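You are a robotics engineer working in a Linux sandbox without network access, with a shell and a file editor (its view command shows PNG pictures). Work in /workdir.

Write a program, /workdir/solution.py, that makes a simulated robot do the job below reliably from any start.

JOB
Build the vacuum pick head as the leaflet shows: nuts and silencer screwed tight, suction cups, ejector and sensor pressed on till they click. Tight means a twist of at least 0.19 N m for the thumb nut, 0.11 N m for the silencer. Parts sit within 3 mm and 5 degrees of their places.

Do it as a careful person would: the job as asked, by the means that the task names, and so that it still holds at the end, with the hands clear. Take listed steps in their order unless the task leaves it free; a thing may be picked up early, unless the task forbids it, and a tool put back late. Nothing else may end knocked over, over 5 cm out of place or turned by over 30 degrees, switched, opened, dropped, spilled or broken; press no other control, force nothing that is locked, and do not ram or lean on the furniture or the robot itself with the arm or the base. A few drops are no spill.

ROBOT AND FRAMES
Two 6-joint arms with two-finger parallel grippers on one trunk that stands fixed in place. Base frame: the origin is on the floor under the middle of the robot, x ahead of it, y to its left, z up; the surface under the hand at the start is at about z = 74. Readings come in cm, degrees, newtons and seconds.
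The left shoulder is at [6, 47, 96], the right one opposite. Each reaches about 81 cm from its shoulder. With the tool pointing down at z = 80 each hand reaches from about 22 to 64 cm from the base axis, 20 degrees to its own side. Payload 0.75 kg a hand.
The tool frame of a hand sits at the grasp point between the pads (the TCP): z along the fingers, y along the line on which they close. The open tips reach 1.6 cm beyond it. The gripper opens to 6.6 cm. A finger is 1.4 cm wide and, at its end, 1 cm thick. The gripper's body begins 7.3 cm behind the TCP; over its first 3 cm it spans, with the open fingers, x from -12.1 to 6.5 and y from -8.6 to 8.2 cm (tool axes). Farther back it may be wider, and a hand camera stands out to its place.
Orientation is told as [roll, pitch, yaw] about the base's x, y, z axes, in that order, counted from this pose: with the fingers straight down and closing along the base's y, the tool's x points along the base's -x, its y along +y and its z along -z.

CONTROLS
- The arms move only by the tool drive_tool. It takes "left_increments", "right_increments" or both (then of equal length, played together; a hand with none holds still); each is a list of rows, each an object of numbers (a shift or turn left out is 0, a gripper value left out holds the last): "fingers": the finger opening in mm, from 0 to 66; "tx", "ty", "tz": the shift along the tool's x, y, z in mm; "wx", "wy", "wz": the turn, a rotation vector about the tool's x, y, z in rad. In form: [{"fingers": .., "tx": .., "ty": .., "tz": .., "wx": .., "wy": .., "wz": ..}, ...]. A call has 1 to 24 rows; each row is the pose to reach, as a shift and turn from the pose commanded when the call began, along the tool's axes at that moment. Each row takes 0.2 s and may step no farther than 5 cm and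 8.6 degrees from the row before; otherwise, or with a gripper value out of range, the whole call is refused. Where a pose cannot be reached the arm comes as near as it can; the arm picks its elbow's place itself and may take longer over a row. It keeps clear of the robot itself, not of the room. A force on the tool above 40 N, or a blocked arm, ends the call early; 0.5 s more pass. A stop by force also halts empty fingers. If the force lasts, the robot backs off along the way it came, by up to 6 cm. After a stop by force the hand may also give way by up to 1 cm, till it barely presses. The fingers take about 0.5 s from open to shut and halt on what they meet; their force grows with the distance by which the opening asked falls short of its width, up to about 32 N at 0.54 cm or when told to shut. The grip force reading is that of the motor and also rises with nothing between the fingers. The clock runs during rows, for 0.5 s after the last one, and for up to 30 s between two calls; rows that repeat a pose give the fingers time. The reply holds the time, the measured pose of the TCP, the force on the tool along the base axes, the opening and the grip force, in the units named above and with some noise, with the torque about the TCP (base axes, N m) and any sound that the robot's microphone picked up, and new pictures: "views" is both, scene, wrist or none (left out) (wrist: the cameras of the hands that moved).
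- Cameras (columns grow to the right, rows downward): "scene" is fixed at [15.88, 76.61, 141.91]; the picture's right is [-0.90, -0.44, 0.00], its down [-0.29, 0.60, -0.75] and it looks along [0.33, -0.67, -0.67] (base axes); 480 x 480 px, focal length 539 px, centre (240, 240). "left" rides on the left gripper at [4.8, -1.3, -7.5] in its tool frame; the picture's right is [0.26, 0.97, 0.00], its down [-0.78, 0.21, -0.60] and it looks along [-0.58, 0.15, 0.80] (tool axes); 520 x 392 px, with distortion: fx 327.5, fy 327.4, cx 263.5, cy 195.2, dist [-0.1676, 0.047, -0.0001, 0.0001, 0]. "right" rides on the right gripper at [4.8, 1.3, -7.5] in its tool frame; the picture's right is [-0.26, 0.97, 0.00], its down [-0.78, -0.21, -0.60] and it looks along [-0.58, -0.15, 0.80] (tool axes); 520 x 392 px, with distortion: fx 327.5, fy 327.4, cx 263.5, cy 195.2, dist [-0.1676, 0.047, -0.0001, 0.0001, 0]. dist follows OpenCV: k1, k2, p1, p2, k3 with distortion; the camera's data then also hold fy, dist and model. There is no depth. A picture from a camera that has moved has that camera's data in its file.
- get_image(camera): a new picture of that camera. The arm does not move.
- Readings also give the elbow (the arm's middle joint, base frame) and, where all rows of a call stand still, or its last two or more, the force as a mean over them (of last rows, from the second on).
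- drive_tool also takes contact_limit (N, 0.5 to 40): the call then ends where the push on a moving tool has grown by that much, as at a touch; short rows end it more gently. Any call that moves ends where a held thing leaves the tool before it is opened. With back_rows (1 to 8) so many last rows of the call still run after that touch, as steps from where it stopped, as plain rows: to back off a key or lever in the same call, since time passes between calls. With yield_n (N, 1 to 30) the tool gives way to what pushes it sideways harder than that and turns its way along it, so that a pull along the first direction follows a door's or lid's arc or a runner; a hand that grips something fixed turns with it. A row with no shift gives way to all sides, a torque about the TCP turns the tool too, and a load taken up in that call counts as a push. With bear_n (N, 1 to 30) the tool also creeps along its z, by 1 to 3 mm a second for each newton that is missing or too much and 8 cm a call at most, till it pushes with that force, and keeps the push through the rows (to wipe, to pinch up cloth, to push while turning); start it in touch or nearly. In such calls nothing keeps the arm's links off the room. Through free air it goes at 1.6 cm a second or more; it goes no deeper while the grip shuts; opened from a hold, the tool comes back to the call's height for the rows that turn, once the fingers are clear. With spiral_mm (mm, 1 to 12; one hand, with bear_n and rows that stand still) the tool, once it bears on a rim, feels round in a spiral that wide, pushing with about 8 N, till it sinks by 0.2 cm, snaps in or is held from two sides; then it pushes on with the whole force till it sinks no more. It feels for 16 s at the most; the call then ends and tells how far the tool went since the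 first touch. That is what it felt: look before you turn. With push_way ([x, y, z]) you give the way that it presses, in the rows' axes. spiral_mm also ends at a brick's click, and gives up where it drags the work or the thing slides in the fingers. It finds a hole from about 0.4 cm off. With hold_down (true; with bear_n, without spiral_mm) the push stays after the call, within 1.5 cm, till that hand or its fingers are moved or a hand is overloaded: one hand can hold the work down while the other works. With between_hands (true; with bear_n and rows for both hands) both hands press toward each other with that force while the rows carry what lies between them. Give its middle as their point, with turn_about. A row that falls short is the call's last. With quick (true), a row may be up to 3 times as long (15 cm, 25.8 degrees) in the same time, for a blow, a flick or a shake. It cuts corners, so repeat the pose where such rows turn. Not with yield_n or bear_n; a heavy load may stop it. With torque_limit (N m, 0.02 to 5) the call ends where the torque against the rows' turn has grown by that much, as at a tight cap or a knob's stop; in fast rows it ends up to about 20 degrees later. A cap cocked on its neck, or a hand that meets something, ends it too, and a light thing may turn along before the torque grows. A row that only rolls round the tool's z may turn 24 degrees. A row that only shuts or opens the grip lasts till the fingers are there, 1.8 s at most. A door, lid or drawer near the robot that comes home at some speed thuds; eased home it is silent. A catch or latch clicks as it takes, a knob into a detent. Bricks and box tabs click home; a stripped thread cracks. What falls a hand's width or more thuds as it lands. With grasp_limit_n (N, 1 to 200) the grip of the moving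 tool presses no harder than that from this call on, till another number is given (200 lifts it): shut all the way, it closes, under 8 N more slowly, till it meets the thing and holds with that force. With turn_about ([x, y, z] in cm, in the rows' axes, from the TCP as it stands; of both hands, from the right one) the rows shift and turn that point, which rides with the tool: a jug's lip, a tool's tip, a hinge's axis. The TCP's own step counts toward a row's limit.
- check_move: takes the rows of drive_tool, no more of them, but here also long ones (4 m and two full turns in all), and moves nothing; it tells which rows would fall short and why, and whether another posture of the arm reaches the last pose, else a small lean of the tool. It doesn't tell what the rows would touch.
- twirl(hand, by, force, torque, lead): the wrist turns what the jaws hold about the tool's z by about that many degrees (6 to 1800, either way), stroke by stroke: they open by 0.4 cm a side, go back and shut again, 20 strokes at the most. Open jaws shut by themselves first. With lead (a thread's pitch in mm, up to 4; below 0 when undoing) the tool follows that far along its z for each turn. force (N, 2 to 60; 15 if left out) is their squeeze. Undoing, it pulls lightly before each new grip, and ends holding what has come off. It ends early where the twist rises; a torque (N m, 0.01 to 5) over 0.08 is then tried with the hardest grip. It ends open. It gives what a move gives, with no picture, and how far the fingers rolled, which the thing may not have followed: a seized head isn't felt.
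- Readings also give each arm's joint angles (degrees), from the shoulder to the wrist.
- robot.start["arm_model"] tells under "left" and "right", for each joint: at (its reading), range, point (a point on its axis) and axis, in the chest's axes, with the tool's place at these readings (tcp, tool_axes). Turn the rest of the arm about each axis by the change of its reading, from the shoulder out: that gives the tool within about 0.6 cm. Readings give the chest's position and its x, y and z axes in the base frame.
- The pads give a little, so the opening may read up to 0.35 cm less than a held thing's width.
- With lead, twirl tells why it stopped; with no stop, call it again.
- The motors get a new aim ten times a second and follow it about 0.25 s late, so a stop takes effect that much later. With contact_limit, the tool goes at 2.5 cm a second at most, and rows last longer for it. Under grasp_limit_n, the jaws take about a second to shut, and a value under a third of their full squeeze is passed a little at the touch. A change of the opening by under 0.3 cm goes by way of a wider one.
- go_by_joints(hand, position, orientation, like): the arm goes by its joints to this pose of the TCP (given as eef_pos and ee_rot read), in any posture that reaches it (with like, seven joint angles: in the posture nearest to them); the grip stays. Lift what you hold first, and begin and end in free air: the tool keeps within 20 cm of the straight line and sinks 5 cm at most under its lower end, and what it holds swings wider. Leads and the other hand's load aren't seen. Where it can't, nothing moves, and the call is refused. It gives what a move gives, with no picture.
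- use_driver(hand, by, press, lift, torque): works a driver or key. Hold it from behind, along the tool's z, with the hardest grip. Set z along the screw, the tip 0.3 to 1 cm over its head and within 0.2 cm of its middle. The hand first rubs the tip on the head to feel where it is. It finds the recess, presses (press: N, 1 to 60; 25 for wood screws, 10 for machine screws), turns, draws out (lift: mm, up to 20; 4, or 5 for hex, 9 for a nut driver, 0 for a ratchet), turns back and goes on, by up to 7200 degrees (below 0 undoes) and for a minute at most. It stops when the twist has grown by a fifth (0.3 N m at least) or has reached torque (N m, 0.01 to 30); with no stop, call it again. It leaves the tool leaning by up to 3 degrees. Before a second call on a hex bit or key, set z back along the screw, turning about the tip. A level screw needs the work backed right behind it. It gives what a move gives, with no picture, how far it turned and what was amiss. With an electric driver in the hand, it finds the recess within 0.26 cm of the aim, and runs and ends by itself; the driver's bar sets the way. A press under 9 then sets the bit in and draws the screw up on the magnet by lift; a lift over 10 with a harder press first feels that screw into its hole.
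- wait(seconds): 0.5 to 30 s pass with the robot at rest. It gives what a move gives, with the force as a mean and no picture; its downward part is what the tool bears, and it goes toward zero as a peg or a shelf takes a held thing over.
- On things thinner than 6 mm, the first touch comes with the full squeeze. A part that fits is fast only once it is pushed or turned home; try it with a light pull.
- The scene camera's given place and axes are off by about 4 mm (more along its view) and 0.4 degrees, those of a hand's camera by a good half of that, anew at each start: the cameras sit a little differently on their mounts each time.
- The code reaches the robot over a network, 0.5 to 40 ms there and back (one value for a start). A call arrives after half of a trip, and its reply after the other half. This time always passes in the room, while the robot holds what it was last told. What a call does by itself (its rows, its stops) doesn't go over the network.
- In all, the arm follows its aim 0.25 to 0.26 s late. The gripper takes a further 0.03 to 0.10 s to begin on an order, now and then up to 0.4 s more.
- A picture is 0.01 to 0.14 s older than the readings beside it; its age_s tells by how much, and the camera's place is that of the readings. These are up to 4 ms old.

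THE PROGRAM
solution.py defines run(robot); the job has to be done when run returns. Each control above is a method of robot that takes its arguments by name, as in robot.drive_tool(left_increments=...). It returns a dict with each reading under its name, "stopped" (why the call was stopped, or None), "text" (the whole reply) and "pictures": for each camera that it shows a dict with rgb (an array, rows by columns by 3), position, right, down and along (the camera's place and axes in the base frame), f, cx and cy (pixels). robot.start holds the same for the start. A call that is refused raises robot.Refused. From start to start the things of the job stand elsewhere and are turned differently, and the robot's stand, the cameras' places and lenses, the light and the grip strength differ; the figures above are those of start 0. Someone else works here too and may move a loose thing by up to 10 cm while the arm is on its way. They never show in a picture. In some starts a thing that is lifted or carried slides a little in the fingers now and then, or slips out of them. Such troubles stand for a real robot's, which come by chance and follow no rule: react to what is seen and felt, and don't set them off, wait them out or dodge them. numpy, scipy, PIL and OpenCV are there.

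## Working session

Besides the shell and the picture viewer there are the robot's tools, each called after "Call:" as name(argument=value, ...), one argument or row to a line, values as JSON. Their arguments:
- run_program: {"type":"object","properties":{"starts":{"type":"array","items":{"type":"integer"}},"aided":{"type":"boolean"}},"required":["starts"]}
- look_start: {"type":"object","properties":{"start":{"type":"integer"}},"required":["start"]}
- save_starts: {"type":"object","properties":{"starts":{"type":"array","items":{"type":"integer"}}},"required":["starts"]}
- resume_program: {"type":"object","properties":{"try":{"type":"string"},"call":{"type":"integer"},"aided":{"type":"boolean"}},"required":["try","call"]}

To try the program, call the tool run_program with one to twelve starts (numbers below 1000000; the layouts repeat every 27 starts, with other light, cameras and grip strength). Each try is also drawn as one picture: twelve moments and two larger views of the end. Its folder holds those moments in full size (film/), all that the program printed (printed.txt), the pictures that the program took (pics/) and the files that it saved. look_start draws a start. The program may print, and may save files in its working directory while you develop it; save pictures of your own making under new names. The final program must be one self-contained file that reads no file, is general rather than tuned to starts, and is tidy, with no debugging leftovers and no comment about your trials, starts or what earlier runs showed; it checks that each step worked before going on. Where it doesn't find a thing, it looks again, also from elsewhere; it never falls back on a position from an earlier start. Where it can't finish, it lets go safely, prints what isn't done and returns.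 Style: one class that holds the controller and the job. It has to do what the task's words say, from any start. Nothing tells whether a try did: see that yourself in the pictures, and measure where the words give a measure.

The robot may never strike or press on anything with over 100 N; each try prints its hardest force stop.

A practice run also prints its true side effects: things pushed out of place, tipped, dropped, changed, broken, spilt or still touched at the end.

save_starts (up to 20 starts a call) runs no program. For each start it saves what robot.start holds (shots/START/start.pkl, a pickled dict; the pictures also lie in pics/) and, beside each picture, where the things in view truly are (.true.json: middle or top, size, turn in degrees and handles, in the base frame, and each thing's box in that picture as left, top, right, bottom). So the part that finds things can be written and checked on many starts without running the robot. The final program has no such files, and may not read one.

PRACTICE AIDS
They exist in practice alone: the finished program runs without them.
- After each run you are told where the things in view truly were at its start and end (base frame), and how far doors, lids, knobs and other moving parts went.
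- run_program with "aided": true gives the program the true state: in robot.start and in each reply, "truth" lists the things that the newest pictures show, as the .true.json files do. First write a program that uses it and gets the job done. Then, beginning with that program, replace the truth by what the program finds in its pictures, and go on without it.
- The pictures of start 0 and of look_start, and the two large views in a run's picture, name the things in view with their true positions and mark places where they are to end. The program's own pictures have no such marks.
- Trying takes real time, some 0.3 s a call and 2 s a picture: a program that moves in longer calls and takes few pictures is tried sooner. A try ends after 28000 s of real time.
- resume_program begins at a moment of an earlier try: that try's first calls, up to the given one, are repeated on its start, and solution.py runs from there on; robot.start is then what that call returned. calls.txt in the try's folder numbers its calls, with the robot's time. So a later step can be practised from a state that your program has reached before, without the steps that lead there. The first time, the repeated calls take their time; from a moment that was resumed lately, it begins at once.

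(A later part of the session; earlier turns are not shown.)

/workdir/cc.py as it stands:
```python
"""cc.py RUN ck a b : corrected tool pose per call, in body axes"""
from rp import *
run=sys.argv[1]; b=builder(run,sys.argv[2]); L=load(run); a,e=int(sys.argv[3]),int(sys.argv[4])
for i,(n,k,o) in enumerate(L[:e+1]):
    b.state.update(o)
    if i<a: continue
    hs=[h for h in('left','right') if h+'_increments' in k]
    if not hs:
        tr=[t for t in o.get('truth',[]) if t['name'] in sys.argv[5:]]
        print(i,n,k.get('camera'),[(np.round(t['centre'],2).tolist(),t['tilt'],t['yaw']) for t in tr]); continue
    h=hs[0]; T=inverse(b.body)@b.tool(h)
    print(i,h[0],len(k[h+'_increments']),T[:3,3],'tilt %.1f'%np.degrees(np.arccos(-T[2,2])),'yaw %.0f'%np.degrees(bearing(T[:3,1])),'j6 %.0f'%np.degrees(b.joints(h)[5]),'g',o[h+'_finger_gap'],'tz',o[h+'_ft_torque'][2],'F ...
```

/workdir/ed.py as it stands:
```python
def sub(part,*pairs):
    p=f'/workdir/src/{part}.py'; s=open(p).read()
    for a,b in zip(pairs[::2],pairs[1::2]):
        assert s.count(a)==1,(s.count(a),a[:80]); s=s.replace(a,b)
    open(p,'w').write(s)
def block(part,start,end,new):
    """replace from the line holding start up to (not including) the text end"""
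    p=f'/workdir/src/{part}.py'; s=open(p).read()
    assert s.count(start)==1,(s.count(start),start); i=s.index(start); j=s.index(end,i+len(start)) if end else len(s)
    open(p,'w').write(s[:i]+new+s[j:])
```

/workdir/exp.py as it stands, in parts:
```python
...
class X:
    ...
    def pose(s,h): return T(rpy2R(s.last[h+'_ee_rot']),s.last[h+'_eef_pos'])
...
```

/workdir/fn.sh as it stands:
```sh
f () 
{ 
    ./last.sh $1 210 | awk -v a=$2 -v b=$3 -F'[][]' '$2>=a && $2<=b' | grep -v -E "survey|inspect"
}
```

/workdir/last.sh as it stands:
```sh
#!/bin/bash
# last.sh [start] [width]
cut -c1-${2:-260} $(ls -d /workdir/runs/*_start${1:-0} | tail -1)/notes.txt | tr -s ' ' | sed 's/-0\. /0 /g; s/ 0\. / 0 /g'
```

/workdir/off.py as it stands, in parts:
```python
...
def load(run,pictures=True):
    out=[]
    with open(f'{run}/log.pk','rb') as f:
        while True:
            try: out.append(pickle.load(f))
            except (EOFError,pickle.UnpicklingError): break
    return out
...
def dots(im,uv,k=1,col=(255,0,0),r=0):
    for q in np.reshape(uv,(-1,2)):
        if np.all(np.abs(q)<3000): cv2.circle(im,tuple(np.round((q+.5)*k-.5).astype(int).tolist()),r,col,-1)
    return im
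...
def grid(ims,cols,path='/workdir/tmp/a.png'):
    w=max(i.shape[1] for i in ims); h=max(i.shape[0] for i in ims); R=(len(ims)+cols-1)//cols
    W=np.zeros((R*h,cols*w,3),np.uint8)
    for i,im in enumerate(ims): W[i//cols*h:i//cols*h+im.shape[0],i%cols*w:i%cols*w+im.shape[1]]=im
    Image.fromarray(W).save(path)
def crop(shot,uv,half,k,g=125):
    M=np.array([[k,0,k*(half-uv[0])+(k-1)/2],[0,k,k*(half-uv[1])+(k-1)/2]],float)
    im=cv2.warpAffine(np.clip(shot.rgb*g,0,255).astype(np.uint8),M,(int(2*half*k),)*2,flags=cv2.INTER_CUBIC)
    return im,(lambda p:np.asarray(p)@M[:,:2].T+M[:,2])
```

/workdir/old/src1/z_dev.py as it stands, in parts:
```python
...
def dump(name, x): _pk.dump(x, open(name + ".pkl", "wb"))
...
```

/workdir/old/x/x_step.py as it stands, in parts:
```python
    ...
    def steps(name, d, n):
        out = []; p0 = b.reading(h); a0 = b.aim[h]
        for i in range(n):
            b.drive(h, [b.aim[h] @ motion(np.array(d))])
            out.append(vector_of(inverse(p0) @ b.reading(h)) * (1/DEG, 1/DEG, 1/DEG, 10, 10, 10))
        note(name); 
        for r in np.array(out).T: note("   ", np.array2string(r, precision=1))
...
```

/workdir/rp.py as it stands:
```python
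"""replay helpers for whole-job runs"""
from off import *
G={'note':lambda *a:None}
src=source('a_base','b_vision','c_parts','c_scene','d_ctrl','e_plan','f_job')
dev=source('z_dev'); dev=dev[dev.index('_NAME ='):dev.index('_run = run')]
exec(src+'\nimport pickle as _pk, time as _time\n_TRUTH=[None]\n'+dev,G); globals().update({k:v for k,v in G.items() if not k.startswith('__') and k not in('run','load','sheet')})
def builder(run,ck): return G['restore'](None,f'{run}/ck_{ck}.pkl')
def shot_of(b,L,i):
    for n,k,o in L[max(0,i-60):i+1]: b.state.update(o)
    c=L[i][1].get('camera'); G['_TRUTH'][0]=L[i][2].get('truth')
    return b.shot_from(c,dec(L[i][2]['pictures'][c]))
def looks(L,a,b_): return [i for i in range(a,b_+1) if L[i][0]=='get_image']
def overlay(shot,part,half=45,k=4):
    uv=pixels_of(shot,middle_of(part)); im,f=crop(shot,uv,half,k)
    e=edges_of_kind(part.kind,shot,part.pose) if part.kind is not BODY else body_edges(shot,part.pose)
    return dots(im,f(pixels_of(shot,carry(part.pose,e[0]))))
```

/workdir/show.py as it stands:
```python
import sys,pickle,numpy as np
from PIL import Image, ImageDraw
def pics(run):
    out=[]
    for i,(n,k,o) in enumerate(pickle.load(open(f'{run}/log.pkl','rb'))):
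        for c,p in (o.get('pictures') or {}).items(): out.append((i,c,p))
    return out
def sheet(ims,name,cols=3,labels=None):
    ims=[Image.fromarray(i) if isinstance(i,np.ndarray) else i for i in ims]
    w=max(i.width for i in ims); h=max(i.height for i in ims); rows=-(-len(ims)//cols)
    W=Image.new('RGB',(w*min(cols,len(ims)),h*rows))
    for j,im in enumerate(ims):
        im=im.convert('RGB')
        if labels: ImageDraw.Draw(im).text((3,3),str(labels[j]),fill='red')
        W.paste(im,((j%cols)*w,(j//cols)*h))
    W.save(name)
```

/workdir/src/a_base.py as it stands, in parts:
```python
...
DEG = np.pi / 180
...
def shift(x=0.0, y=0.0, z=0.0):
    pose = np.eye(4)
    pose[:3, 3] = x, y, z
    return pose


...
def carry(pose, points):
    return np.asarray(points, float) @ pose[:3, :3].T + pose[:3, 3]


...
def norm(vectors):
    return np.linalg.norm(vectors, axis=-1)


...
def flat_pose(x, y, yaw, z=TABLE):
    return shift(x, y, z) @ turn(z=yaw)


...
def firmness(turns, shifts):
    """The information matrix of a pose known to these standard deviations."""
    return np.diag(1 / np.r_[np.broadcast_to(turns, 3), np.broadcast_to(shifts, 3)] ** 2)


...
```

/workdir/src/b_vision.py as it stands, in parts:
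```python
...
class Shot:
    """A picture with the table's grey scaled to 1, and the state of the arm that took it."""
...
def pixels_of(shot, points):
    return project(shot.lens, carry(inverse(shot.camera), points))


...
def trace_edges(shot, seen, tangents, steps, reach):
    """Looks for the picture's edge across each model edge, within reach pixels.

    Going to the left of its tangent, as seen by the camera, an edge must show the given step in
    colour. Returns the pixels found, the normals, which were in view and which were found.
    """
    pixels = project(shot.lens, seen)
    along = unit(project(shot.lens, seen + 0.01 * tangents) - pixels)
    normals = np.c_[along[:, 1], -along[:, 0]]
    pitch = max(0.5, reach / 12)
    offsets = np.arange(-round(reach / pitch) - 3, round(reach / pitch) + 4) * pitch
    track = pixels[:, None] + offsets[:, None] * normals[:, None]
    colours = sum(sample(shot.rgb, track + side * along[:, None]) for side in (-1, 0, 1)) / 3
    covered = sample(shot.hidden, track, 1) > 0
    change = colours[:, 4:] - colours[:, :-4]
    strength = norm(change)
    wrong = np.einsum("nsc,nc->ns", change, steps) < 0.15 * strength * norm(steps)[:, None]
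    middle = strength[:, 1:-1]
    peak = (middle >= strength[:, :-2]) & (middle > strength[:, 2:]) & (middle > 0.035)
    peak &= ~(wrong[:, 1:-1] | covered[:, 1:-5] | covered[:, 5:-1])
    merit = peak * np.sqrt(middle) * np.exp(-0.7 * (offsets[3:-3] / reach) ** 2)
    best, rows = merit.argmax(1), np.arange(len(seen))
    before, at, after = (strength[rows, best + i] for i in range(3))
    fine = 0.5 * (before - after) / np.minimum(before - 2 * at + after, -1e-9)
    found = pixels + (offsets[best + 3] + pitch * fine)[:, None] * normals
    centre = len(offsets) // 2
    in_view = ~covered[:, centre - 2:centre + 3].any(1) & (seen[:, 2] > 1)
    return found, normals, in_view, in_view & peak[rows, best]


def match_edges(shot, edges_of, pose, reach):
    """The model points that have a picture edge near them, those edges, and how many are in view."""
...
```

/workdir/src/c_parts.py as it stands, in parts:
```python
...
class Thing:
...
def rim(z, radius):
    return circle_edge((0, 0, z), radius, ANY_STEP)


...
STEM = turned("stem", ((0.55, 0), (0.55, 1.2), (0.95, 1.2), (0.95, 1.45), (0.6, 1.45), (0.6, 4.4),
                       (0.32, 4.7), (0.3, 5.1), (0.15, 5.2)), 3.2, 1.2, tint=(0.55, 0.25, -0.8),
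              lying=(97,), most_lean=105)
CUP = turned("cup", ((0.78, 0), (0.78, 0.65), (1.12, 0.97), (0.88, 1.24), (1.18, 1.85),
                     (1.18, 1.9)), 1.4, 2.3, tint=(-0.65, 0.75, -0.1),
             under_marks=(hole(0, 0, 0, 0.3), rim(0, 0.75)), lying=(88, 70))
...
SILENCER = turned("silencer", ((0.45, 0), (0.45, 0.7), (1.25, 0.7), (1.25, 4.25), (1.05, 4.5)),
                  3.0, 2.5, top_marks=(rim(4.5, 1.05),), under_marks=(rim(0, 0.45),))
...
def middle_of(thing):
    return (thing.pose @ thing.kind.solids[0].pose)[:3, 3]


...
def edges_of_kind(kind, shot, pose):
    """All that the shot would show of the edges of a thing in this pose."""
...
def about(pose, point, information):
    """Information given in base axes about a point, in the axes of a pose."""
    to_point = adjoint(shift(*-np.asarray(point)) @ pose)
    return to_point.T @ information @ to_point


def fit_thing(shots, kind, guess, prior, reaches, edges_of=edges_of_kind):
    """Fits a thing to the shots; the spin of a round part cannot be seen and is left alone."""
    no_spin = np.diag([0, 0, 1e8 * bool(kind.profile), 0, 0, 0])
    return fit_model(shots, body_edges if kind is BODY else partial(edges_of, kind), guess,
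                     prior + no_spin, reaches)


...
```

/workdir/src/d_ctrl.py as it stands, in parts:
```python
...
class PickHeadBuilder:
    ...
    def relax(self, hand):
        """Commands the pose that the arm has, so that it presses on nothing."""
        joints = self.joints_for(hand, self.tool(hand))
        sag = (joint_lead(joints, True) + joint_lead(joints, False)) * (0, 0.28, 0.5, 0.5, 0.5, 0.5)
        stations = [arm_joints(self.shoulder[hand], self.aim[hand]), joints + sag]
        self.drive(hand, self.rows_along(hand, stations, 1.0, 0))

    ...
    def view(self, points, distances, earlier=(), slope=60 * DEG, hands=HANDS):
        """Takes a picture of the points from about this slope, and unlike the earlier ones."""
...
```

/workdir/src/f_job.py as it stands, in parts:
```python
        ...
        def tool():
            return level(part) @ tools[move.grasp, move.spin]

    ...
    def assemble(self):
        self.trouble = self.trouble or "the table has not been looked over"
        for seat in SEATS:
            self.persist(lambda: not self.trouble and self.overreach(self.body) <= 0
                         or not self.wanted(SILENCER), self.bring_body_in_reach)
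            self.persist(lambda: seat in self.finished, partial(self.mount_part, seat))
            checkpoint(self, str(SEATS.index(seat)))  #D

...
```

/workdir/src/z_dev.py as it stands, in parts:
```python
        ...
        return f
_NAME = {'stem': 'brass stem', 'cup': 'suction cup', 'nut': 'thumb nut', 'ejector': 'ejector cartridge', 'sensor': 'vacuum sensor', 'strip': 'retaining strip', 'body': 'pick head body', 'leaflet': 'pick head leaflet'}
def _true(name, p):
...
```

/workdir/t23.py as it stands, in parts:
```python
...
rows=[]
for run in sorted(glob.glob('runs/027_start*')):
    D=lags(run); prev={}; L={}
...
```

```bash
cd /workdir && cat > pk.py <<'E'
import re,glob,sys,collections
import numpy as np
S=collections.defaultdict(list)
for run in sorted(glob.glob(f'runs/{sys.argv[1]}_start*')):
    n=0; line=[]
    for l in open(run+'/notes.txt'):
        if ' FETCH ' in l: n=0
        m=re.search(r'peck (\w+) .*TRUE \[(.*?)\] (True|False)',l)
        if m:
            n+=1; t=np.array(m[2].split(),float); S[m[1]].append((n,m[3]=='True',np.hypot(*t[:2])))
for k,v in S.items():
    v=np.array(v,float); ok=v[:,1]>0
    print(k,'firsts',(v[:,0]==1).sum(),'success at peck',dict(sorted(collections.Counter(v[ok,0].astype(int).tolist()).items())),'fail miss pct',np.nanpercentile(v[~ok,2],[10,50,90]).round(2) if (~ok).any() else '', 'ok miss',np.nanpercentile(v[ok,2],[50,90]).round(2))
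E
python3 pk.py 027; . ./fn.sh; f 4 200 257 | grep -E "peck|load|body|stuck|FETCH" | cut -c1-175
```

```text
stem firsts 50 success at peck {1: 25, 2: 3, 3: 13, 4: 4, 5: 1, 6: 2, 8: 1} fail miss pct [0.12 0.31 0.65] ok miss [0.15 0.37]
strip firsts 11 success at peck {1: 11, 2: 5, 3: 4, 4: 1, 5: 2, 6: 1, 8: 1, 9: 1, 10: 1} fail miss pct [0.19 0.32 0.45] ok miss [0.3  0.53]
nut firsts 16 success at peck {1: 15, 4: 1} fail miss pct [0.29 0.33 0.46] ok miss [0.12 0.22]
silencer firsts 5 success at peck {1: 3, 3: 2} fail miss pct [0.18 0.31 0.49] ok miss [0.13 0.15]
ejector firsts 6 success at peck {1: 5, 2: 2, 3: 2, 4: 1, 5: 1, 6: 1, 7: 1, 8: 1, 9: 1, 10: 1} fail miss pct [0.35 0.41 0.48] ok miss [0.24 0.79]
sensor firsts 5 success at peck {1: 5} fail miss pct  ok miss [0.12 0.14]
cup firsts 19 success at peck {1: 17, 2: 2} fail miss pct [0.24 0.26 0.27] ok miss [0.09 0.16]
[200] load 4.47 [ 0.16 0.04 -0.32] 19 15 0.44 H [1.13 0 4.12] true-est [-0.57 0 0.27] tilt 1/0
[200] body [0. 0.04 0.01] 152 0.86
[205] peck stem [0.02 0.05 0.21] -0.26 [-0.02 0.1 -0.26] TRUE [-0.18 0.62 0.01] False
[209] peck stem [ 0.05 -0.01 0.34] -0.28 [ 0.01 0 -0.29] TRUE [-0.23 0.68 -0.02] False
[216] peck stem [0.08 0.01 0.29] -0.26 [-0.08 0.09 -0.27] TRUE [-0.19 0.47 -0.01] False
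[219] load 0.9 [-0.09 0.01 0.4 ] 19 15 0.4 H [1.13 0 4.12] true-est [-0.53 0.02 0.24] tilt 1/0
[219] body [ 0.14 -0.01 0.02] 164 0.93
[226] peck stem [ 0.11 -0.15 0.78] -0.29 [-0.02 0.08 -0.29] TRUE [-0.15 0.58 -0.05] False
[232] peck stem [0.05 0 0.28] -0.27 [-0.05 0.18 -0.28] TRUE [-0.02 0.77 -0.05] False
[236] peck stem [ 0.04 -0.01 0.37] -0.27 [-0.12 0.09 -0.27] TRUE [-0.43 0.52 -0.04] False
[241] peck stem [-0.04 0.02 0.29] -0.27 [ 0.12 -0.01 -0.28] TRUE [ 0 0.84 -0.05] False
[245] peck stem [ 0.04 -0.03 0.48] -0.29 [0 0.13 -0.3 ] TRUE [-0.1 0.33 -0.07] False
[252] peck stem [-0.01 -0.02 0.44] -0.26 [ 0.12 -0.03 -0.27] TRUE [-0.27 0.69 -0.03] False
[256] peck stem [ 0.04 -0.04 0.42] -0.26 [-0.1 0.09 -0.27] TRUE [ 0.03 0.42 -0.03] False
```

```bash
cd /workdir && . ./fn.sh; for s in 23 20 8; do echo "== $s"; f $s 0 2000 | awk '/FETCH strip/{p=1} /sits strip/{if(p)print; p=0} p' | grep -E "peck|load|stuck|FETCH|pressed|sits|SETB" | cut -c1-165; done
```

```text
== 23
[267] FETCH strip right cost 3.7 lean 0/0 grip [0. 0 1.75] -> seat
[277] load -0.06 [ 0.01 0.01 -0.01] 129 130 0.99 H [-0.03 0 1.71] true-est [-0.78 -0.3 0.08] tilt 1/1
[280] peck strip [0.02 0.02 0.35] -0.6 [-0.21 -0.2 -0.6 ] TRUE [-0.25 -0.16 -0.52] True
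[281] stuck 3.07 2.97
[284] peck strip [-0.07 0 0.42] -0.6 [-0.05 -0.19 -0.6 ] TRUE [-0.18 -0.3 -0.52] True
[287] stuck 1.75 1.74
[290] peck strip [0.01 0.04 0.47] -0.55 [-0.12 -0.14 -0.55] TRUE [-0.07 0.03 -0.48] True
[293] stuck 1.7 1.68
[296] load 5.19 [-0.07 -0.01 0.08] 77 42 0.58 H [-0.03 0 1.71] true-est [-0.66 -0.37 0.19] tilt 8/0
[299] peck strip [0.02 0.05 0.33] -0.41 [-0.06 -0.14 -0.41] TRUE [-0.11 -0.33 -0.15] True
[301] stuck 2.81 2.82
[304] peck strip [ 0.06 -0.03 0.45] -0.71 [-0.12 -0.2 -0.71] TRUE [-0.33 -0.29 -0.44] True
[305] stuck 2.96 2.8
[309] peck strip [0 0.02 0.29] -0.73 [-0.17 -0.24 -0.73] TRUE [-0.1 -0.53 -0.47] True
[310] stuck 2.94 2.78
[314] peck strip [ 0.02 -0.03 0.56] -0.23 [-0.05 0.05 -0.3 ] TRUE [-0.39 -0.29 -0.04] False
[320] peck strip [0.01 0.04 0.27] -0.76 [-0.14 -0.2 -0.76] TRUE [ 0.07 -0.23 -0.49] True
[325] pressed 7 0.64 
[328] peck strip [0 -0.05 0.41] -0.43 [-0.09 -0.13 -0.43] TRUE [-0.22 -0.63 -0.17] True
[329] stuck 3.24 3.16
[335] peck strip [-0.04 0.1 0.39] -0.38 [-0.06 -0.1 -0.38] TRUE [-0.07 0.05 -0.11] True
[340] pressed 7 -0.39 
[346] sits strip [ 0 0 -0.08] [1. 0.38 0.73] 33 true [ 0.13 -2.86 3.3 ] tilt 0 yaw 180
== 20
[351] FETCH strip right cost 4.5 lean 0/0 grip [-4.5 0 1.75] -> seat
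[362] load -0.14 [0. 0.01 0.01] 153 155 0.98 H [-4.58 0 1.71] true-est [-0.12 0.13 0.02] tilt 0/0
[367] peck strip [-0.01 0.01 0.33] -0.58 [-0.06 -0.23 -0.58] TRUE [-0.02 -0.26 -0.6 ] True
[370] stuck 1.55 1.55
[376] peck strip [ 0.03 -0.04 0.55] -0.28 [-0.01 -0.28 -0.38] TRUE [-0.07 -0.42 -0.38] True
[378] stuck 2.92 2.9
[383] peck strip [0.06 0.03 0.14] -0.57 [-0.05 -0.1 -0.57] TRUE [ 0.14 -0.01 -0.57] True
[387] pressed 7 0.46 
[390] load -4.16 [-0.02 -0.01 -0.44] 132 62 0.99 H [-4.58 0 1.71] true-est [-0.07 0.12 0.37] tilt 4/0
[397] peck strip [-0.11 -0.16 -0.09] -0.21 [0 -0.16 -0.25] TRUE [ 0.06 -0.15 -0.32] False
[401] peck strip [-0.02 0.06 0.32] -0.57 [-0.08 -0.1 -0.57] TRUE [-0.15 0.03 -0.66] True
[406] pressed 7 -0.05 
[411] sits strip [-0.06 0.02 -0.07] [0.95 0.21 0.21] 92 true [-0.04 -2.81 3.3 ] tilt 0 yaw 180
== 8
[269] FETCH strip right cost 2.3 lean 0/0 grip [0. 0 1.75] -> seat
[282] load -0.04 [0. 0 0.01] 132 132 1.0 H [-0.15 0 1.78] true-est [-0.31 0.38 0.01] tilt 1/0
[288] peck strip [0.02 0.04 0.47] -0.53 [ 0.02 -0.14 -0.53] TRUE [ 0.02 -0.32 -0.53] True
[289] stuck 3.14 3.07
[293] peck strip [ 0.04 0 0.5 ] -0.45 [-0.27 -0.14 -0.45] TRUE [-0.38 -0.45 -0.45] True
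[294] stuck 3.22 3.01
[300] peck strip [0.05 0.03 0.28] -0.41 [-0.07 -0.09 -0.41] TRUE [ 0.04 -0.13 -0.4 ] True
[304] pressed 7 -0.05 
[310] sits strip [ 0.01 -0.01 -0.04] [0.97 0.42 0.57] 57 true [ 0.11 -2.91 3.3 ] tilt 0 yaw 0
```

```bash
cd /workdir && . ./fn.sh; for s in 2 4 5 6 8 11 12 14 17 20 23 25; do f $s 0 2000 | awk -v s=$s '/FETCH/{k=$3; d=$8; n=0} /load/{l=$0} /peck stem/{n++; if(n==1){split(l,a,"]"); split($0,b,"TRUE"); print s, d, a[3], b[2]}}' | sed 's/ H .*\[.* \[/ [/' ; done | paste - - | column -t -s$'\t' | cut -c1-170
```

```text
bash: column: command not found
```

```bash
cd /workdir && g(){ ./last.sh $1 ${4:-210} | awk -v a=$2 -v b=$3 -F'[][]' '$2>=a && $2<=b' | grep -v -E "survey"; }; declare -f g >> fn.sh; g 11 418 452 170 | grep -v body; echo; g 8 665 700 170| grep -v body | head -5; echo;  g 8 754 770 170| grep -v body; echo; g 6 798 845 170| grep -v body; cat > tr.py <<'E'
"""tr.py RUN name a b: truth of a thing whenever it changes"""
from off import *
L=load(sys.argv[1]); last=None
for i,(n,k,o) in enumerate(L):
    if int(sys.argv[3])<=i<=int(sys.argv[4]) and o.get('pictures') and o.get('truth') is not None:
        t=[(np.round(t['centre'],1).tolist(),t['tilt'],t['yaw']) for t in o['truth'] if sys.argv[2] in t['name']]
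        if t and t!=last: print(i,t); last=t
E
python3 tr.py runs/027_start11 silencer 0 460;  python3 tr.py runs/027_start8 silencer 0 700; python3 tr.py runs/027_start8 ejector 0 800; python3 tr.py runs/027_start6 ejector 0 840
```

```text
[418] sits nut [ 0.01 0 -0.04] [0.91 0.91 0.39] 91 true [12.4 -2.9 4.4] tilt 0 yaw 338
[418] CK 6 clock 690.1 cpu 73
[422] inspect silencer [ 62.15 -32.09 76.26] sil(62,-32,-0.1 m0.39)
[422] SETBACK the silencer is not where it was
[448] inspect silencer [ 62.35 -32.66 76.18] sil(62,-33,0.0 m0.83)
[448] FETCH silencer right cost 0.5 lean 0/0 grip [0. 0 3.5] -> seat
[450] sight silencer [ 0.09 0 -0.18] 0.6 102 0.84

[665] sits nut [-0.01 -0.01 0.01] [0.93 0.93 0.47] 93 true [12.37 -2.9 4.4 ] tilt 0 yaw 194
[665] CK 6 clock 969.7 cpu 99
[669] inspect silencer [ 28.17 -24.74 76.1 ] sen(28,-16,1.2 t87 m0.47) sil(29,-25,-0.1 m0.38)
[669] SETBACK the silencer is not where it was
[699] inspect silencer [ 28.03 -24.62 76.2 ] sil(28,-25,-0.0 m0.90) sen(28,-16,1.1 t89 m0.75)

[754] sits silencer [0.03 0.04 0.04] [0.93 0.93 0.73] 121 true [0.03 3.2 4. ] tilt 0 yaw 23
[754] CK 7 clock 1135.2 cpu 153
[758] inspect ejector [ 39.47 -26.38 76.19] eje(39,-26,0.6 m0.90)
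[758] FETCH ejector right cost 1.7 lean 8/8 grip [-0.14 -0.08 3.64] -> seat
[760] sight ejector [-0.03 -0.16 0 ] 0.2 66 0.87
[764] sight ejector [0. 0 0.] 0.0 0 0.0
[764] at grasp [-0.03 -0.05 0 ] true-est [-8.46 1.43 -1.21] tilt 90/0
[765] shut 0.0 1.9
[765] SETBACK the fingers did not close on the part as they should

[798] sits silencer [0.03 0.01 0.08] [0.79 0.79 0.68] 106 true [-0.05 3.18 4. ] tilt 0 yaw 83
[798] CK 7 clock 1168.2 cpu 128
[802] inspect ejector [ 51.78 -28.57 75.5 ] eje(52,-29,-0.0 m0.96)
[802] FETCH ejector right cost 1.5 lean 8/7 grip [0.14 0.08 3.64] -> seat
[804] sight ejector [0. 0 0.] 0.0 0 0.0
[804] SETBACK the ejector is not where it was
[833] inspect ejector [ 61.25 -30.59 74.91] eje(61,-31,0.9 t90 m0.78)
[833] SHIFT ejector right cost 9.7 lean 60/30 grip [0. 1.08 3.02] -> [ 27.2 -24. 74. ] 1.0
[836] sight ejector [ 0 0.03 -0.13] 1.2 82 0.85
[840] sight ejector [ 0.01 0.02 -0.03] 1.5 76 0.83
[840] at grasp [0.02 0.09 0.02] true-est [0.38 0.52 0.25] tilt 90/91
[841] shut 1.76 1.9
[843] SETBACK the ejector cannot be brought there as it is held
[845] load 0.69 [0.01 0 0.01] 43 44 0.7 H [2.08 0 2.41] true-est [0.36 0.63 0.18] tilt 89/90
0 [([62.4, -32.7, 76.2], 0, -129.0)]
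455 [([62.4, -32.8, 76.2], 1, -129.0)]
458 [([40.9, -7.7, 82.3], 1, -100.0)]
0 [([28.0, -24.3, 76.2], 0, -89.0)]
0 [([39.3, -26.0, 76.2], 0, 61.0)]
760 [([38.3, -28.3, 76.2], 60, 61.0)]
764 [([30.9, -25.2, 75.0], 90, 165.0)]
0 [([52.0, -28.0, 75.6], 0, -16.0)]
804 [([58.4, -29.4, 75.0], 89, -94.0)]
809 [([61.6, -30.0, 75.0], 90, -102.0)]
```

```bash
cd /workdir && . ./fn.sh; g 8 797 962 175| grep -v -E " body|sight" | awk '!/peck/ || ++n<5'; python3 tr.py runs/027_start8 ejector 800 1000
```

```text
[798] inspect ejector [ 31.04 -25.59 74.94] eje(31,-26,0.9 t90 m0.69) sen(28,-16,1.1 t87 m0.43)
[798] SHIFT ejector right cost 12.4 lean 105/15 grip [0. 1.21 2.08] -> [30.47 6.87 74.95] 0.0
[803] at grasp [ 0.11 -0.1 -0.17] true-est [-0.15 0.32 0.25] tilt 90/91
[804] shut 1.76 1.9
[809] load -0.41 [-0.01 -0.03 -0.01] 45 47 0.94 H [-2.42 0 0.8 ] true-est [-0.49 0.4 0.15] tilt 90/90
[813] placed [-0.15 0.05 -0.19] [30.47 6.87 74.95]
[822] inspect ejector [31.45 8.05 74.95] cup(29,1,0.1 m0.92) eje(32,9,0.7 t86 m0.47)
[822] FETCH ejector left cost 6.5 lean 45/41 grip [0. 0.88 3.28] -> seat
[828] at grasp [-0.11 0.01 0.1 ] true-est [-1.13 -0.25 -0.14] tilt 90/84
[829] shut 1.79 1.9
[833] load 4.02 [0.04 0.01 0.4 ] 17 16 0.47 H [-1.6 0 2.83] true-est [-0.37 0.36 0.78] tilt 174/0
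[837] peck ejector [-0.04 0.02 0.31] -0.83 [-0.1 0.16 -0.83] TRUE [-0.18 0.23 -0.06] True
[844] pressed 22 0.16 
[850] peck ejector [-0.21 0.06 0.13] -0.94 [ 0.04 0.32 -0.94] TRUE [-0.13 0.51 -0.17] True
[857] pressed 22 -0.05 
[864] peck ejector [-0.03 -0.14 0.29] -0.3 [-0.09 0.29 -1.18] TRUE [0 0.24 -0.41] True
[871] pressed 22 -0.03 
[874] load 4.72 [ 0.49 -0.01 -0.1 ] 22 7 0.54 H [-1.6 0 2.83] true-est [-0.38 0.45 1.34] tilt 179/0
[880] peck ejector [ 0.14 -0.07 0.4 ] -0.93 [-0.43 0.4 -0.93] TRUE [-0.52 0.57 -0.03] True
[887] pressed 22 0.39 
[900] pressed 22 0.35 
[911] pressed 22 0.35 
[924] pressed 22 0.35 
[936] pressed 22 0.35 
[947] pressed 22 0.32 
[960] pressed 22 0.37 
[961] SETBACK the ejector does not go home
800 [([30.9, -25.2, 75.0], 90, 165.0)]
805 [([31.1, -25.2, 75.0], 90, 165.0)]
809 [([31.4, 8.2, 78.6], 90, -44.0)]
820 [([31.0, 8.4, 74.9], 90, -44.0)]
830 [([31.0, 8.4, 74.9], 90, -45.0)]
833 [([44.9, -1.3, 82.3], 174, -26.0)]
874 [([44.8, -1.3, 83.1], 179, -26.0)]
963 [([45.0, -1.0, 83.6], 178, -26.0)]
966 [([33.0, 30.5, 80.2], 179, -131.0)]
```

```bash
cd /workdir && . ./fn.sh; g 4 187 200 175 | grep -v inspect; cat > t24.py <<'E'
from rp import *
run='runs/027_start4'; b=builder(run,'1'); L=load(run)
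ii=looks(L,191,200); print(ii); ims=[]
for i in ii:
    s=shot_of(b,L,i); ims.append(view(s)[60:392,100:440])
b=builder('runs/027_start8','7'); L=load('runs/027_start8')
for i in looks(L,818,833)[:4]:
    s=shot_of(b,L,i); ims.append(crop(s,pixels_of(s,np.array([31.3,8.3,75])),55,3)[0])
grid(ims,4)
E
python3 t24.py
```

```text
[190] FETCH stem left cost 2.1 lean 23/23 grip [-0.34 0 4.03] -> seat
[192] sight stem [ 0.09 0.06 -0.05] 0.1 72 0.7
[195] sight stem [ 0.13 0.02 -0.2 ] 0.3 54 0.43
[195] at grasp [ 0.08 -0.01 -0.26] true-est [-0.19 -0.63 0.1 ] tilt 0/0
[196] shut 1.04 1.2
[200] load 4.47 [ 0.16 0.04 -0.32] 19 15 0.44 H [1.13 0 4.12] true-est [-0.57 0 0.27] tilt 1/0
[200] body [0. 0.04 0.01] 152 0.86
[192, 195, 197, 200]
```

View /workdir/tmp/a.png

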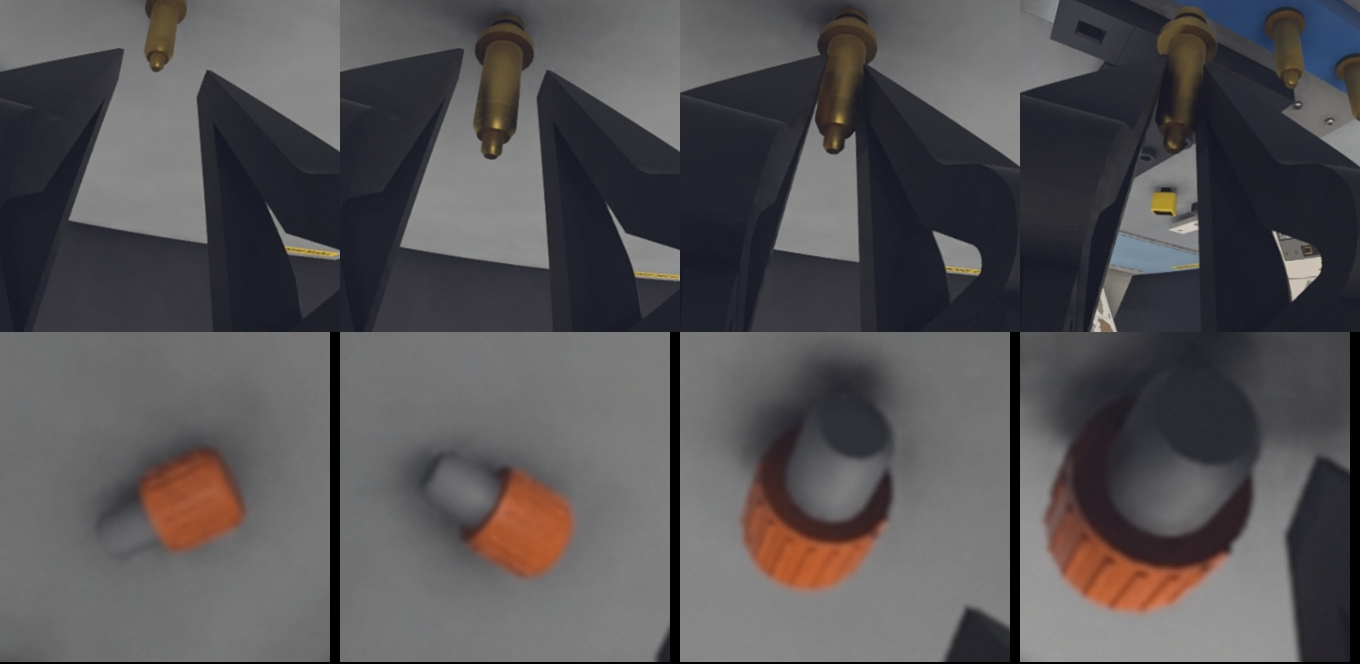

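```bash
cd /workdir && cat > t25.py <<'E'
from rp import *
run='runs/027_start4'; b=builder(run,'1'); L=load(run); ims=[]
for i in (192,195):
    s=shot_of(b,L,i); t=min([t for t in L[i][2]['truth'] if 'stem' in t['name'] and 'stand' not in t['name']],key=lambda t:norm(np.subtract(t['centre'],b.tool('left')[:3,3])))
    print(t)
    guess=shift(*t['centre'][:2],74)
    prior=firmness((.2*DEG,.2*DEG,6*DEG),(.6,.6,.02))
    f=fit_thing([s],STEM,guess,prior,(20,14,9,5,3,2)); print(f.pose[:3,3],f.share,f.count)
    uv=pixels_of(s,middle_of(Thing(STEM,f.pose))); im,m=crop(s,uv,80,4,170)
    pts,found,nrm,n=match_edges(s,partial(edges_of_kind,STEM),f.pose,4)
    e=edges_of_kind(STEM,s,f.pose)
    dots(im,m(pixels_of(s,carry(f.pose,e[0]))),r=1); dots(im,m(found),col=(0,255,0),r=1); ims.append(im)
grid(ims,2)
E
python3 t25.py
```

```text
{'name': 'brass stem', 'centre': [47.0, 15.4, 76.6], 'size': [1.9, 1.9, 5.2], 'yaw': 161.0, 'tilt': 0, 'foot_top_z': [74.0, 79.2]}
[47.13 16.02 74.  ] 0.7184466019417476 74
{'name': 'brass stem', 'centre': [47.0, 15.4, 76.6], 'size': [1.9, 1.9, 5.2], 'yaw': 161.0, 'tilt': 0, 'foot_top_z': [74.0, 79.2]}
[47.02 15.8  74.01] 0.2698412698412698 34
```

View /workdir/tmp/a.png

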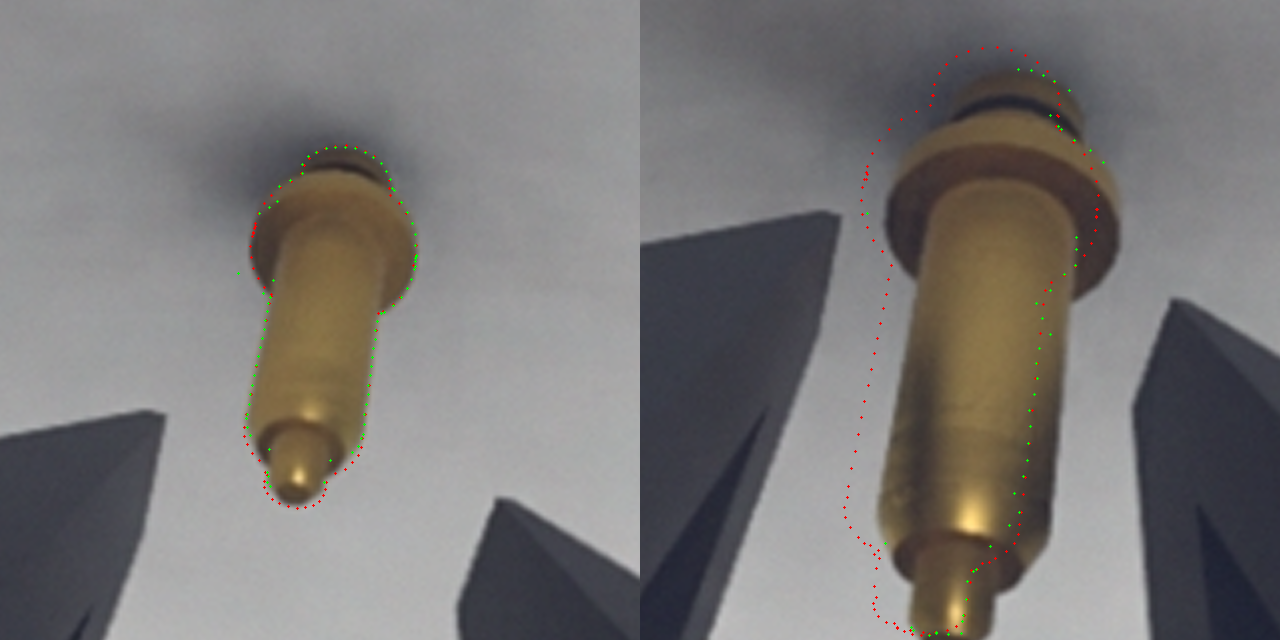

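```bash
cd /workdir
cat > ds.py <<'E'
"""close sightings of standing parts -> tmp/ds.pkl"""
from rp import *
KN={'brass stem':'STEM','suction cup':'CUP','ejector cartridge':'EJECTOR','vacuum sensor':'SENSOR','silencer':'SILENCER','thumb nut':'NUT'}
out=[]
for run in sorted(glob.glob('runs/027_start*')):
    b=builder(run,'cal'); L=load(run)
    sights=[int(l[1:l.index(']')]) for l in open(run+'/notes.txt') if ' sight ' in l]; cnt={}
    for i in sights:
        s=shot_of(b,L,i); T=b.tool(s.hand)
        ts=[t for t in L[i][2]['truth'] if t['name'] in KN and norm(np.subtract(t['centre'],carry(T,(0,0,3))))<4.5 and t['tilt']==0]
        if len(ts)!=1: continue
        t=ts[0]; k=KN[t['name']]; cnt[k]=cnt.get(k,0)+1
        if cnt[k]>(6 if k=='STEM' else 2): continue
        d=dict(s.__dict__); d['rgb']=d['rgb'].astype(np.float16)
        out.append((run,i,k,flat_pose(*t['centre'][:2],t['yaw']*DEG,t['foot_top_z'][0]),d))
pickle.dump(out,open('tmp/ds.pkl','wb')); print(len(out))
E
python3 ds.py
cat > t26.py <<'E'
from rp import *
import collections
D=pickle.load(open('tmp/ds.pkl','rb')); rng=np.random.default_rng(0); R=collections.defaultdict(list)
for run,i,k,pose,d in D:
    if len(sys.argv)>1 and k not in sys.argv[1:]: continue
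    s=Shot(**{**d,'rgb':d['rgb'].astype(np.float32)}); kind=G[k]
    prior=lambda g:about(g,middle_of(Thing(kind,g)),firmness((.2*DEG,.2*DEG,6*DEG),(.6,.6,.06)))
    fs=[fit_thing([s],kind,g,prior(g),(20,14,9,5,3,2)) for g in [shift(x,y)@pose for x in(-.45,0,.45) for y in(-.45,0,.45)]]
    best=max(fs,key=lambda f:f.share); errs=[]
    for a in np.arange(6)*np.pi/3:
        g=shift(.2*np.cos(a),.2*np.sin(a))@best.pose; f=fit_thing([s],kind,g,prior(g),(14,9,5,3,2)); errs.append(norm((f.pose-best.pose)[:2,3]))
    R[k].append((best.share,np.mean(np.array(errs)>.06),best.pose[2,3]-pose[2,3]))
for k,v in R.items():
    v=np.array(v); print(k,len(v),'share',np.percentile(v[:,0],[5,25,50]).round(2),'misconverge %.2f'%v[:,1].mean(),'dz %.2f +- %.2f'%(v[:,2].mean(),v[:,2].std()))
E
time python3 t26.py
```

```text
133
STEM 72 share [0.43 0.62 0.79] misconverge 0.06 dz -0.08 +- 0.07
NUT 22 share [0.86 0.92 0.95] misconverge 0.00 dz 0.05 +- 0.06
SILENCER 10 share [0.82 0.85 0.88] misconverge 0.47 dz -0.04 +- 0.12
EJECTOR 10 share [0.7  0.88 0.98] misconverge 0.00 dz 0.01 +- 0.08
SENSOR 8 share [0.77 0.85 0.86] misconverge 0.00 dz 0.04 +- 0.05
CUP 11 share [0.98 1.   1.  ] misconverge 0.00 dz 0.15 +- 0.03
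real	1m6.400s
user	1m6.074s
sys	0m0.308s
```

```bash
cd /workdir && python3 - <<'E'
from ed import *
sub('b_vision','''    wrong = np.einsum("nsc,nc->ns", change, steps) < 0.15 * strength * norm(steps)[:, None]
''','''    wrong = np.einsum("nsc,nc->ns", change, steps) < 0.15 * strength * norm(steps)[:, None]
    tints = steps - steps.mean(1, keepdims=True)
    tinted = np.einsum("nsc,nc->ns", colours / (colours.mean(2, keepdims=True) + 0.1), tints)
    wrong &= tinted[:, 4:] - tinted[:, :-4] < 0.03
    strength *= 1 - 0.8 * np.clip(tinted[:, :-4] / 0.25 - 0.4, 0, 1) * TRY
''')
E
for t in 0 1; do sed -i "s/^TRY.*//" src/b_vision.py; echo "TRY=$t" >> src/b_vision.py; python3 t26.py STEM EJECTOR SENSOR CUP; done
cat > t27.py <<'E'
from rp import *
D=pickle.load(open('tmp/ds.pkl','rb')); ims=[]
for name,idx in [a.split(':') for a in sys.argv[1:]]:
    run,i,k,pose,d=[x for x in D if x[2]==name][int(idx)]
    s=Shot(**{**d,'rgb':d['rgb'].astype(np.float32)}); kind=G[k]
    prior=lambda g:about(g,middle_of(Thing(kind,g)),firmness((.2*DEG,.2*DEG,6*DEG),(.6,.6,.01)))
    f=max([fit_thing([s],kind,g,prior(g),(20,14,9,5,3,2)) for g in [shift(x,y)@pose for x in(-.45,0,.45) for y in(-.45,0,.45)]],key=lambda f:f.share)
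    uv=pixels_of(s,middle_of(Thing(kind,f.pose))); sc=s.lens[0]/norm(s.camera[:3,3]-pose[:3,3]); half=int(sc*(1+kind.solids[0].half[2]*.8)+10); im,m=crop(s,uv,half,220/half,150)
    pts,found,nrm,n=match_edges(s,partial(edges_of_kind,kind),f.pose,3)
    dots(im,m(pixels_of(s,carry(f.pose,edges_of_kind(kind,s,f.pose)[0]))),r=1); dots(im,m(found),col=(0,255,0),r=0); ims.append(im); print(f.share)
grid(ims,3)
E
python3 t27.py SILENCER:1 SILENCER:2 CUP:1
```

```text
STEM 72 share [0.84 0.9  0.93] misconverge 0.05 dz -0.09 +- 0.08
EJECTOR 10 share [0.81 0.96 0.99] misconverge 0.00 dz 0.02 +- 0.07
SENSOR 8 share [0.83 0.86 0.88] misconverge 0.00 dz 0.03 +- 0.06
CUP 11 share [1. 1. 1.] misconverge 0.00 dz 0.15 +- 0.03
STEM 72 share [0.86 0.91 0.95] misconverge 0.03 dz -0.08 +- 0.07
EJECTOR 10 share [0.85 0.91 0.98] misconverge 0.00 dz 0.07 +- 0.08
SENSOR 8 share [0.85 0.86 0.89] misconverge 0.00 dz 0.08 +- 0.09
CUP 11 share [1. 1. 1.] misconverge 0.00 dz 0.19 +- 0.05
0.9097744360902256
0.8560606060606061
0.9871794871794872
```

View /workdir/tmp/a.png

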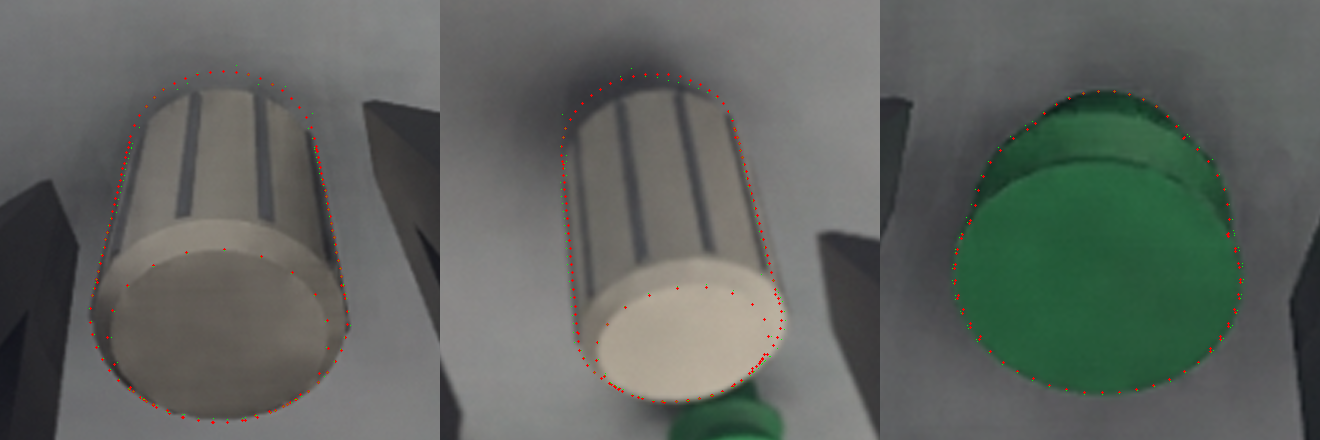

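```bash
cd /workdir && sed -i '/^TRY/d; /\* TRY/d' src/b_vision.py && cat > t28.py <<'E'
from rp import *
D=pickle.load(open('tmp/ds.pkl','rb'))
def test(name,kind):
    sh=[];dz=[];mis=[]
    for run,i,k,pose,d in [x for x in D if x[2]==name][:14]:
        s=Shot(**{**d,'rgb':d['rgb'].astype(np.float32)})
        prior=lambda g:about(g,middle_of(Thing(kind,g)),firmness((.2*DEG,.2*DEG,6*DEG),(.6,.6,.06)))
        f=max([fit_thing([s],kind,g,prior(g),(14,9,5,3,2)) for g in [shift(x,y)@pose for x in(-.3,.3) for y in(-.3,.3)]],key=lambda f:f.share)
        pts,found,nrm,n=match_edges(s,partial(edges_of_kind,kind),f.pose,3)
        miss=((found-pixels_of(s,carry(f.pose,pts)))*nrm).sum(1); sh.append((np.abs(miss)<.7).sum()/n); dz.append(f.pose[2,3]-pose[2,3])
    return np.mean(sh).round(3),np.mean(dz).round(2),np.std(dz).round(2)
for zl,rl,r,rt,zt in [(.7,1.25,1.25,1.05,4.25),(.95,1.05,1.25,1.05,4.25),(1.1,1.0,1.25,1.05,4.25),(1.1,1.0,1.22,1.0,4.2),(.95,1.0,1.22,1.0,4.2),(1.25,1.0,1.22,1.0,4.2),(1.0,1.0,1.2,1.0,4.2),(1.0,1.0,1.25,1.0,4.2)]:
    k=replace(SILENCER,profile=((.45,0),(.45,.7),(rl,.7),(r,zl),(r,zt),(rt,4.5)),top_marks=(rim(4.5,rt),))
    print(zl,rl,r,rt,zt,test('SILENCER',k))
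for r,tip in [(.6,((.32,4.7),(.3,5.1),(.15,5.2))),(.6,((.3,4.65),(.28,5.0),(.12,5.2))),(.58,((.3,4.65),(.28,5.0),(.12,5.2))),(.6,((.29,4.6),(.27,5.05),(.17,5.18)))]:
    for zs in (4.4,4.25):
        print(r,tip,zs,test('STEM',replace(STEM,profile=STEM.profile[:4]+((r,1.45),(r,zs))+tip)))
for R,rb in[(1.18,.78),(1.2,.78),(1.22,.8),(1.2,.75)]:
    print(R,rb,test('CUP',replace(CUP,profile=((rb,0),(rb,.65),(1.12,.97),(.88,1.24),(R,1.85),(R,1.9)))))
E
python3 t28.py
```

```text
0.7 1.25 1.25 1.05 4.25 (np.float64(0.507), np.float64(-0.18), np.float64(0.09))
0.95 1.05 1.25 1.05 4.25 (np.float64(0.583), np.float64(-0.1), np.float64(0.09))
1.1 1.0 1.25 1.05 4.25 (np.float64(0.607), np.float64(-0.07), np.float64(0.08))
1.1 1.0 1.22 1.0 4.2 (np.float64(0.522), np.float64(0.06), np.float64(0.1))
0.95 1.0 1.22 1.0 4.2 (np.float64(0.544), np.float64(0.02), np.float64(0.1))
1.25 1.0 1.22 1.0 4.2 (np.float64(0.529), np.float64(0.09), np.float64(0.12))
1.0 1.0 1.2 1.0 4.2 (np.float64(0.519), np.float64(0.04), np.float64(0.11))
1.0 1.0 1.25 1.0 4.2 (np.float64(0.564), np.float64(-0.04), np.float64(0.11))
0.6 ((0.32, 4.7), (0.3, 5.1), (0.15, 5.2)) 4.4 (np.float64(0.765), np.float64(-0.12), np.float64(0.06))
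0.6 ((0.32, 4.7), (0.3, 5.1), (0.15, 5.2)) 4.25 (np.float64(0.728), np.float64(-0.07), np.float64(0.05))
0.6 ((0.3, 4.65), (0.28, 5.0), (0.12, 5.2)) 4.4 (np.float64(0.782), np.float64(-0.05), np.float64(0.06))
0.6 ((0.3, 4.65), (0.28, 5.0), (0.12, 5.2)) 4.25 (np.float64(0.825), np.float64(-0.04), np.float64(0.06))
0.58 ((0.3, 4.65), (0.28, 5.0), (0.12, 5.2)) 4.4 (np.float64(0.783), np.float64(-0.01), np.float64(0.06))
0.58 ((0.3, 4.65), (0.28, 5.0), (0.12, 5.2)) 4.25 (np.float64(0.798), np.float64(0.01), np.float64(0.06))
0.6 ((0.29, 4.6), (0.27, 5.05), (0.17, 5.18)) 4.4 (np.float64(0.801), np.float64(-0.07), np.float64(0.05))
0.6 ((0.29, 4.6), (0.27, 5.05), (0.17, 5.18)) 4.25 (np.float64(0.825), np.float64(-0.06), np.float64(0.05))
1.18 0.78 (np.float64(0.924), np.float64(0.15), np.float64(0.03))
1.2 0.78 (np.float64(0.884), np.float64(0.05), np.float64(0.03))
1.22 0.8 (np.float64(0.804), np.float64(-0.06), np.float64(0.03))
1.2 0.75 (np.float64(0.854), np.float64(0.08), np.float64(0.03))
```

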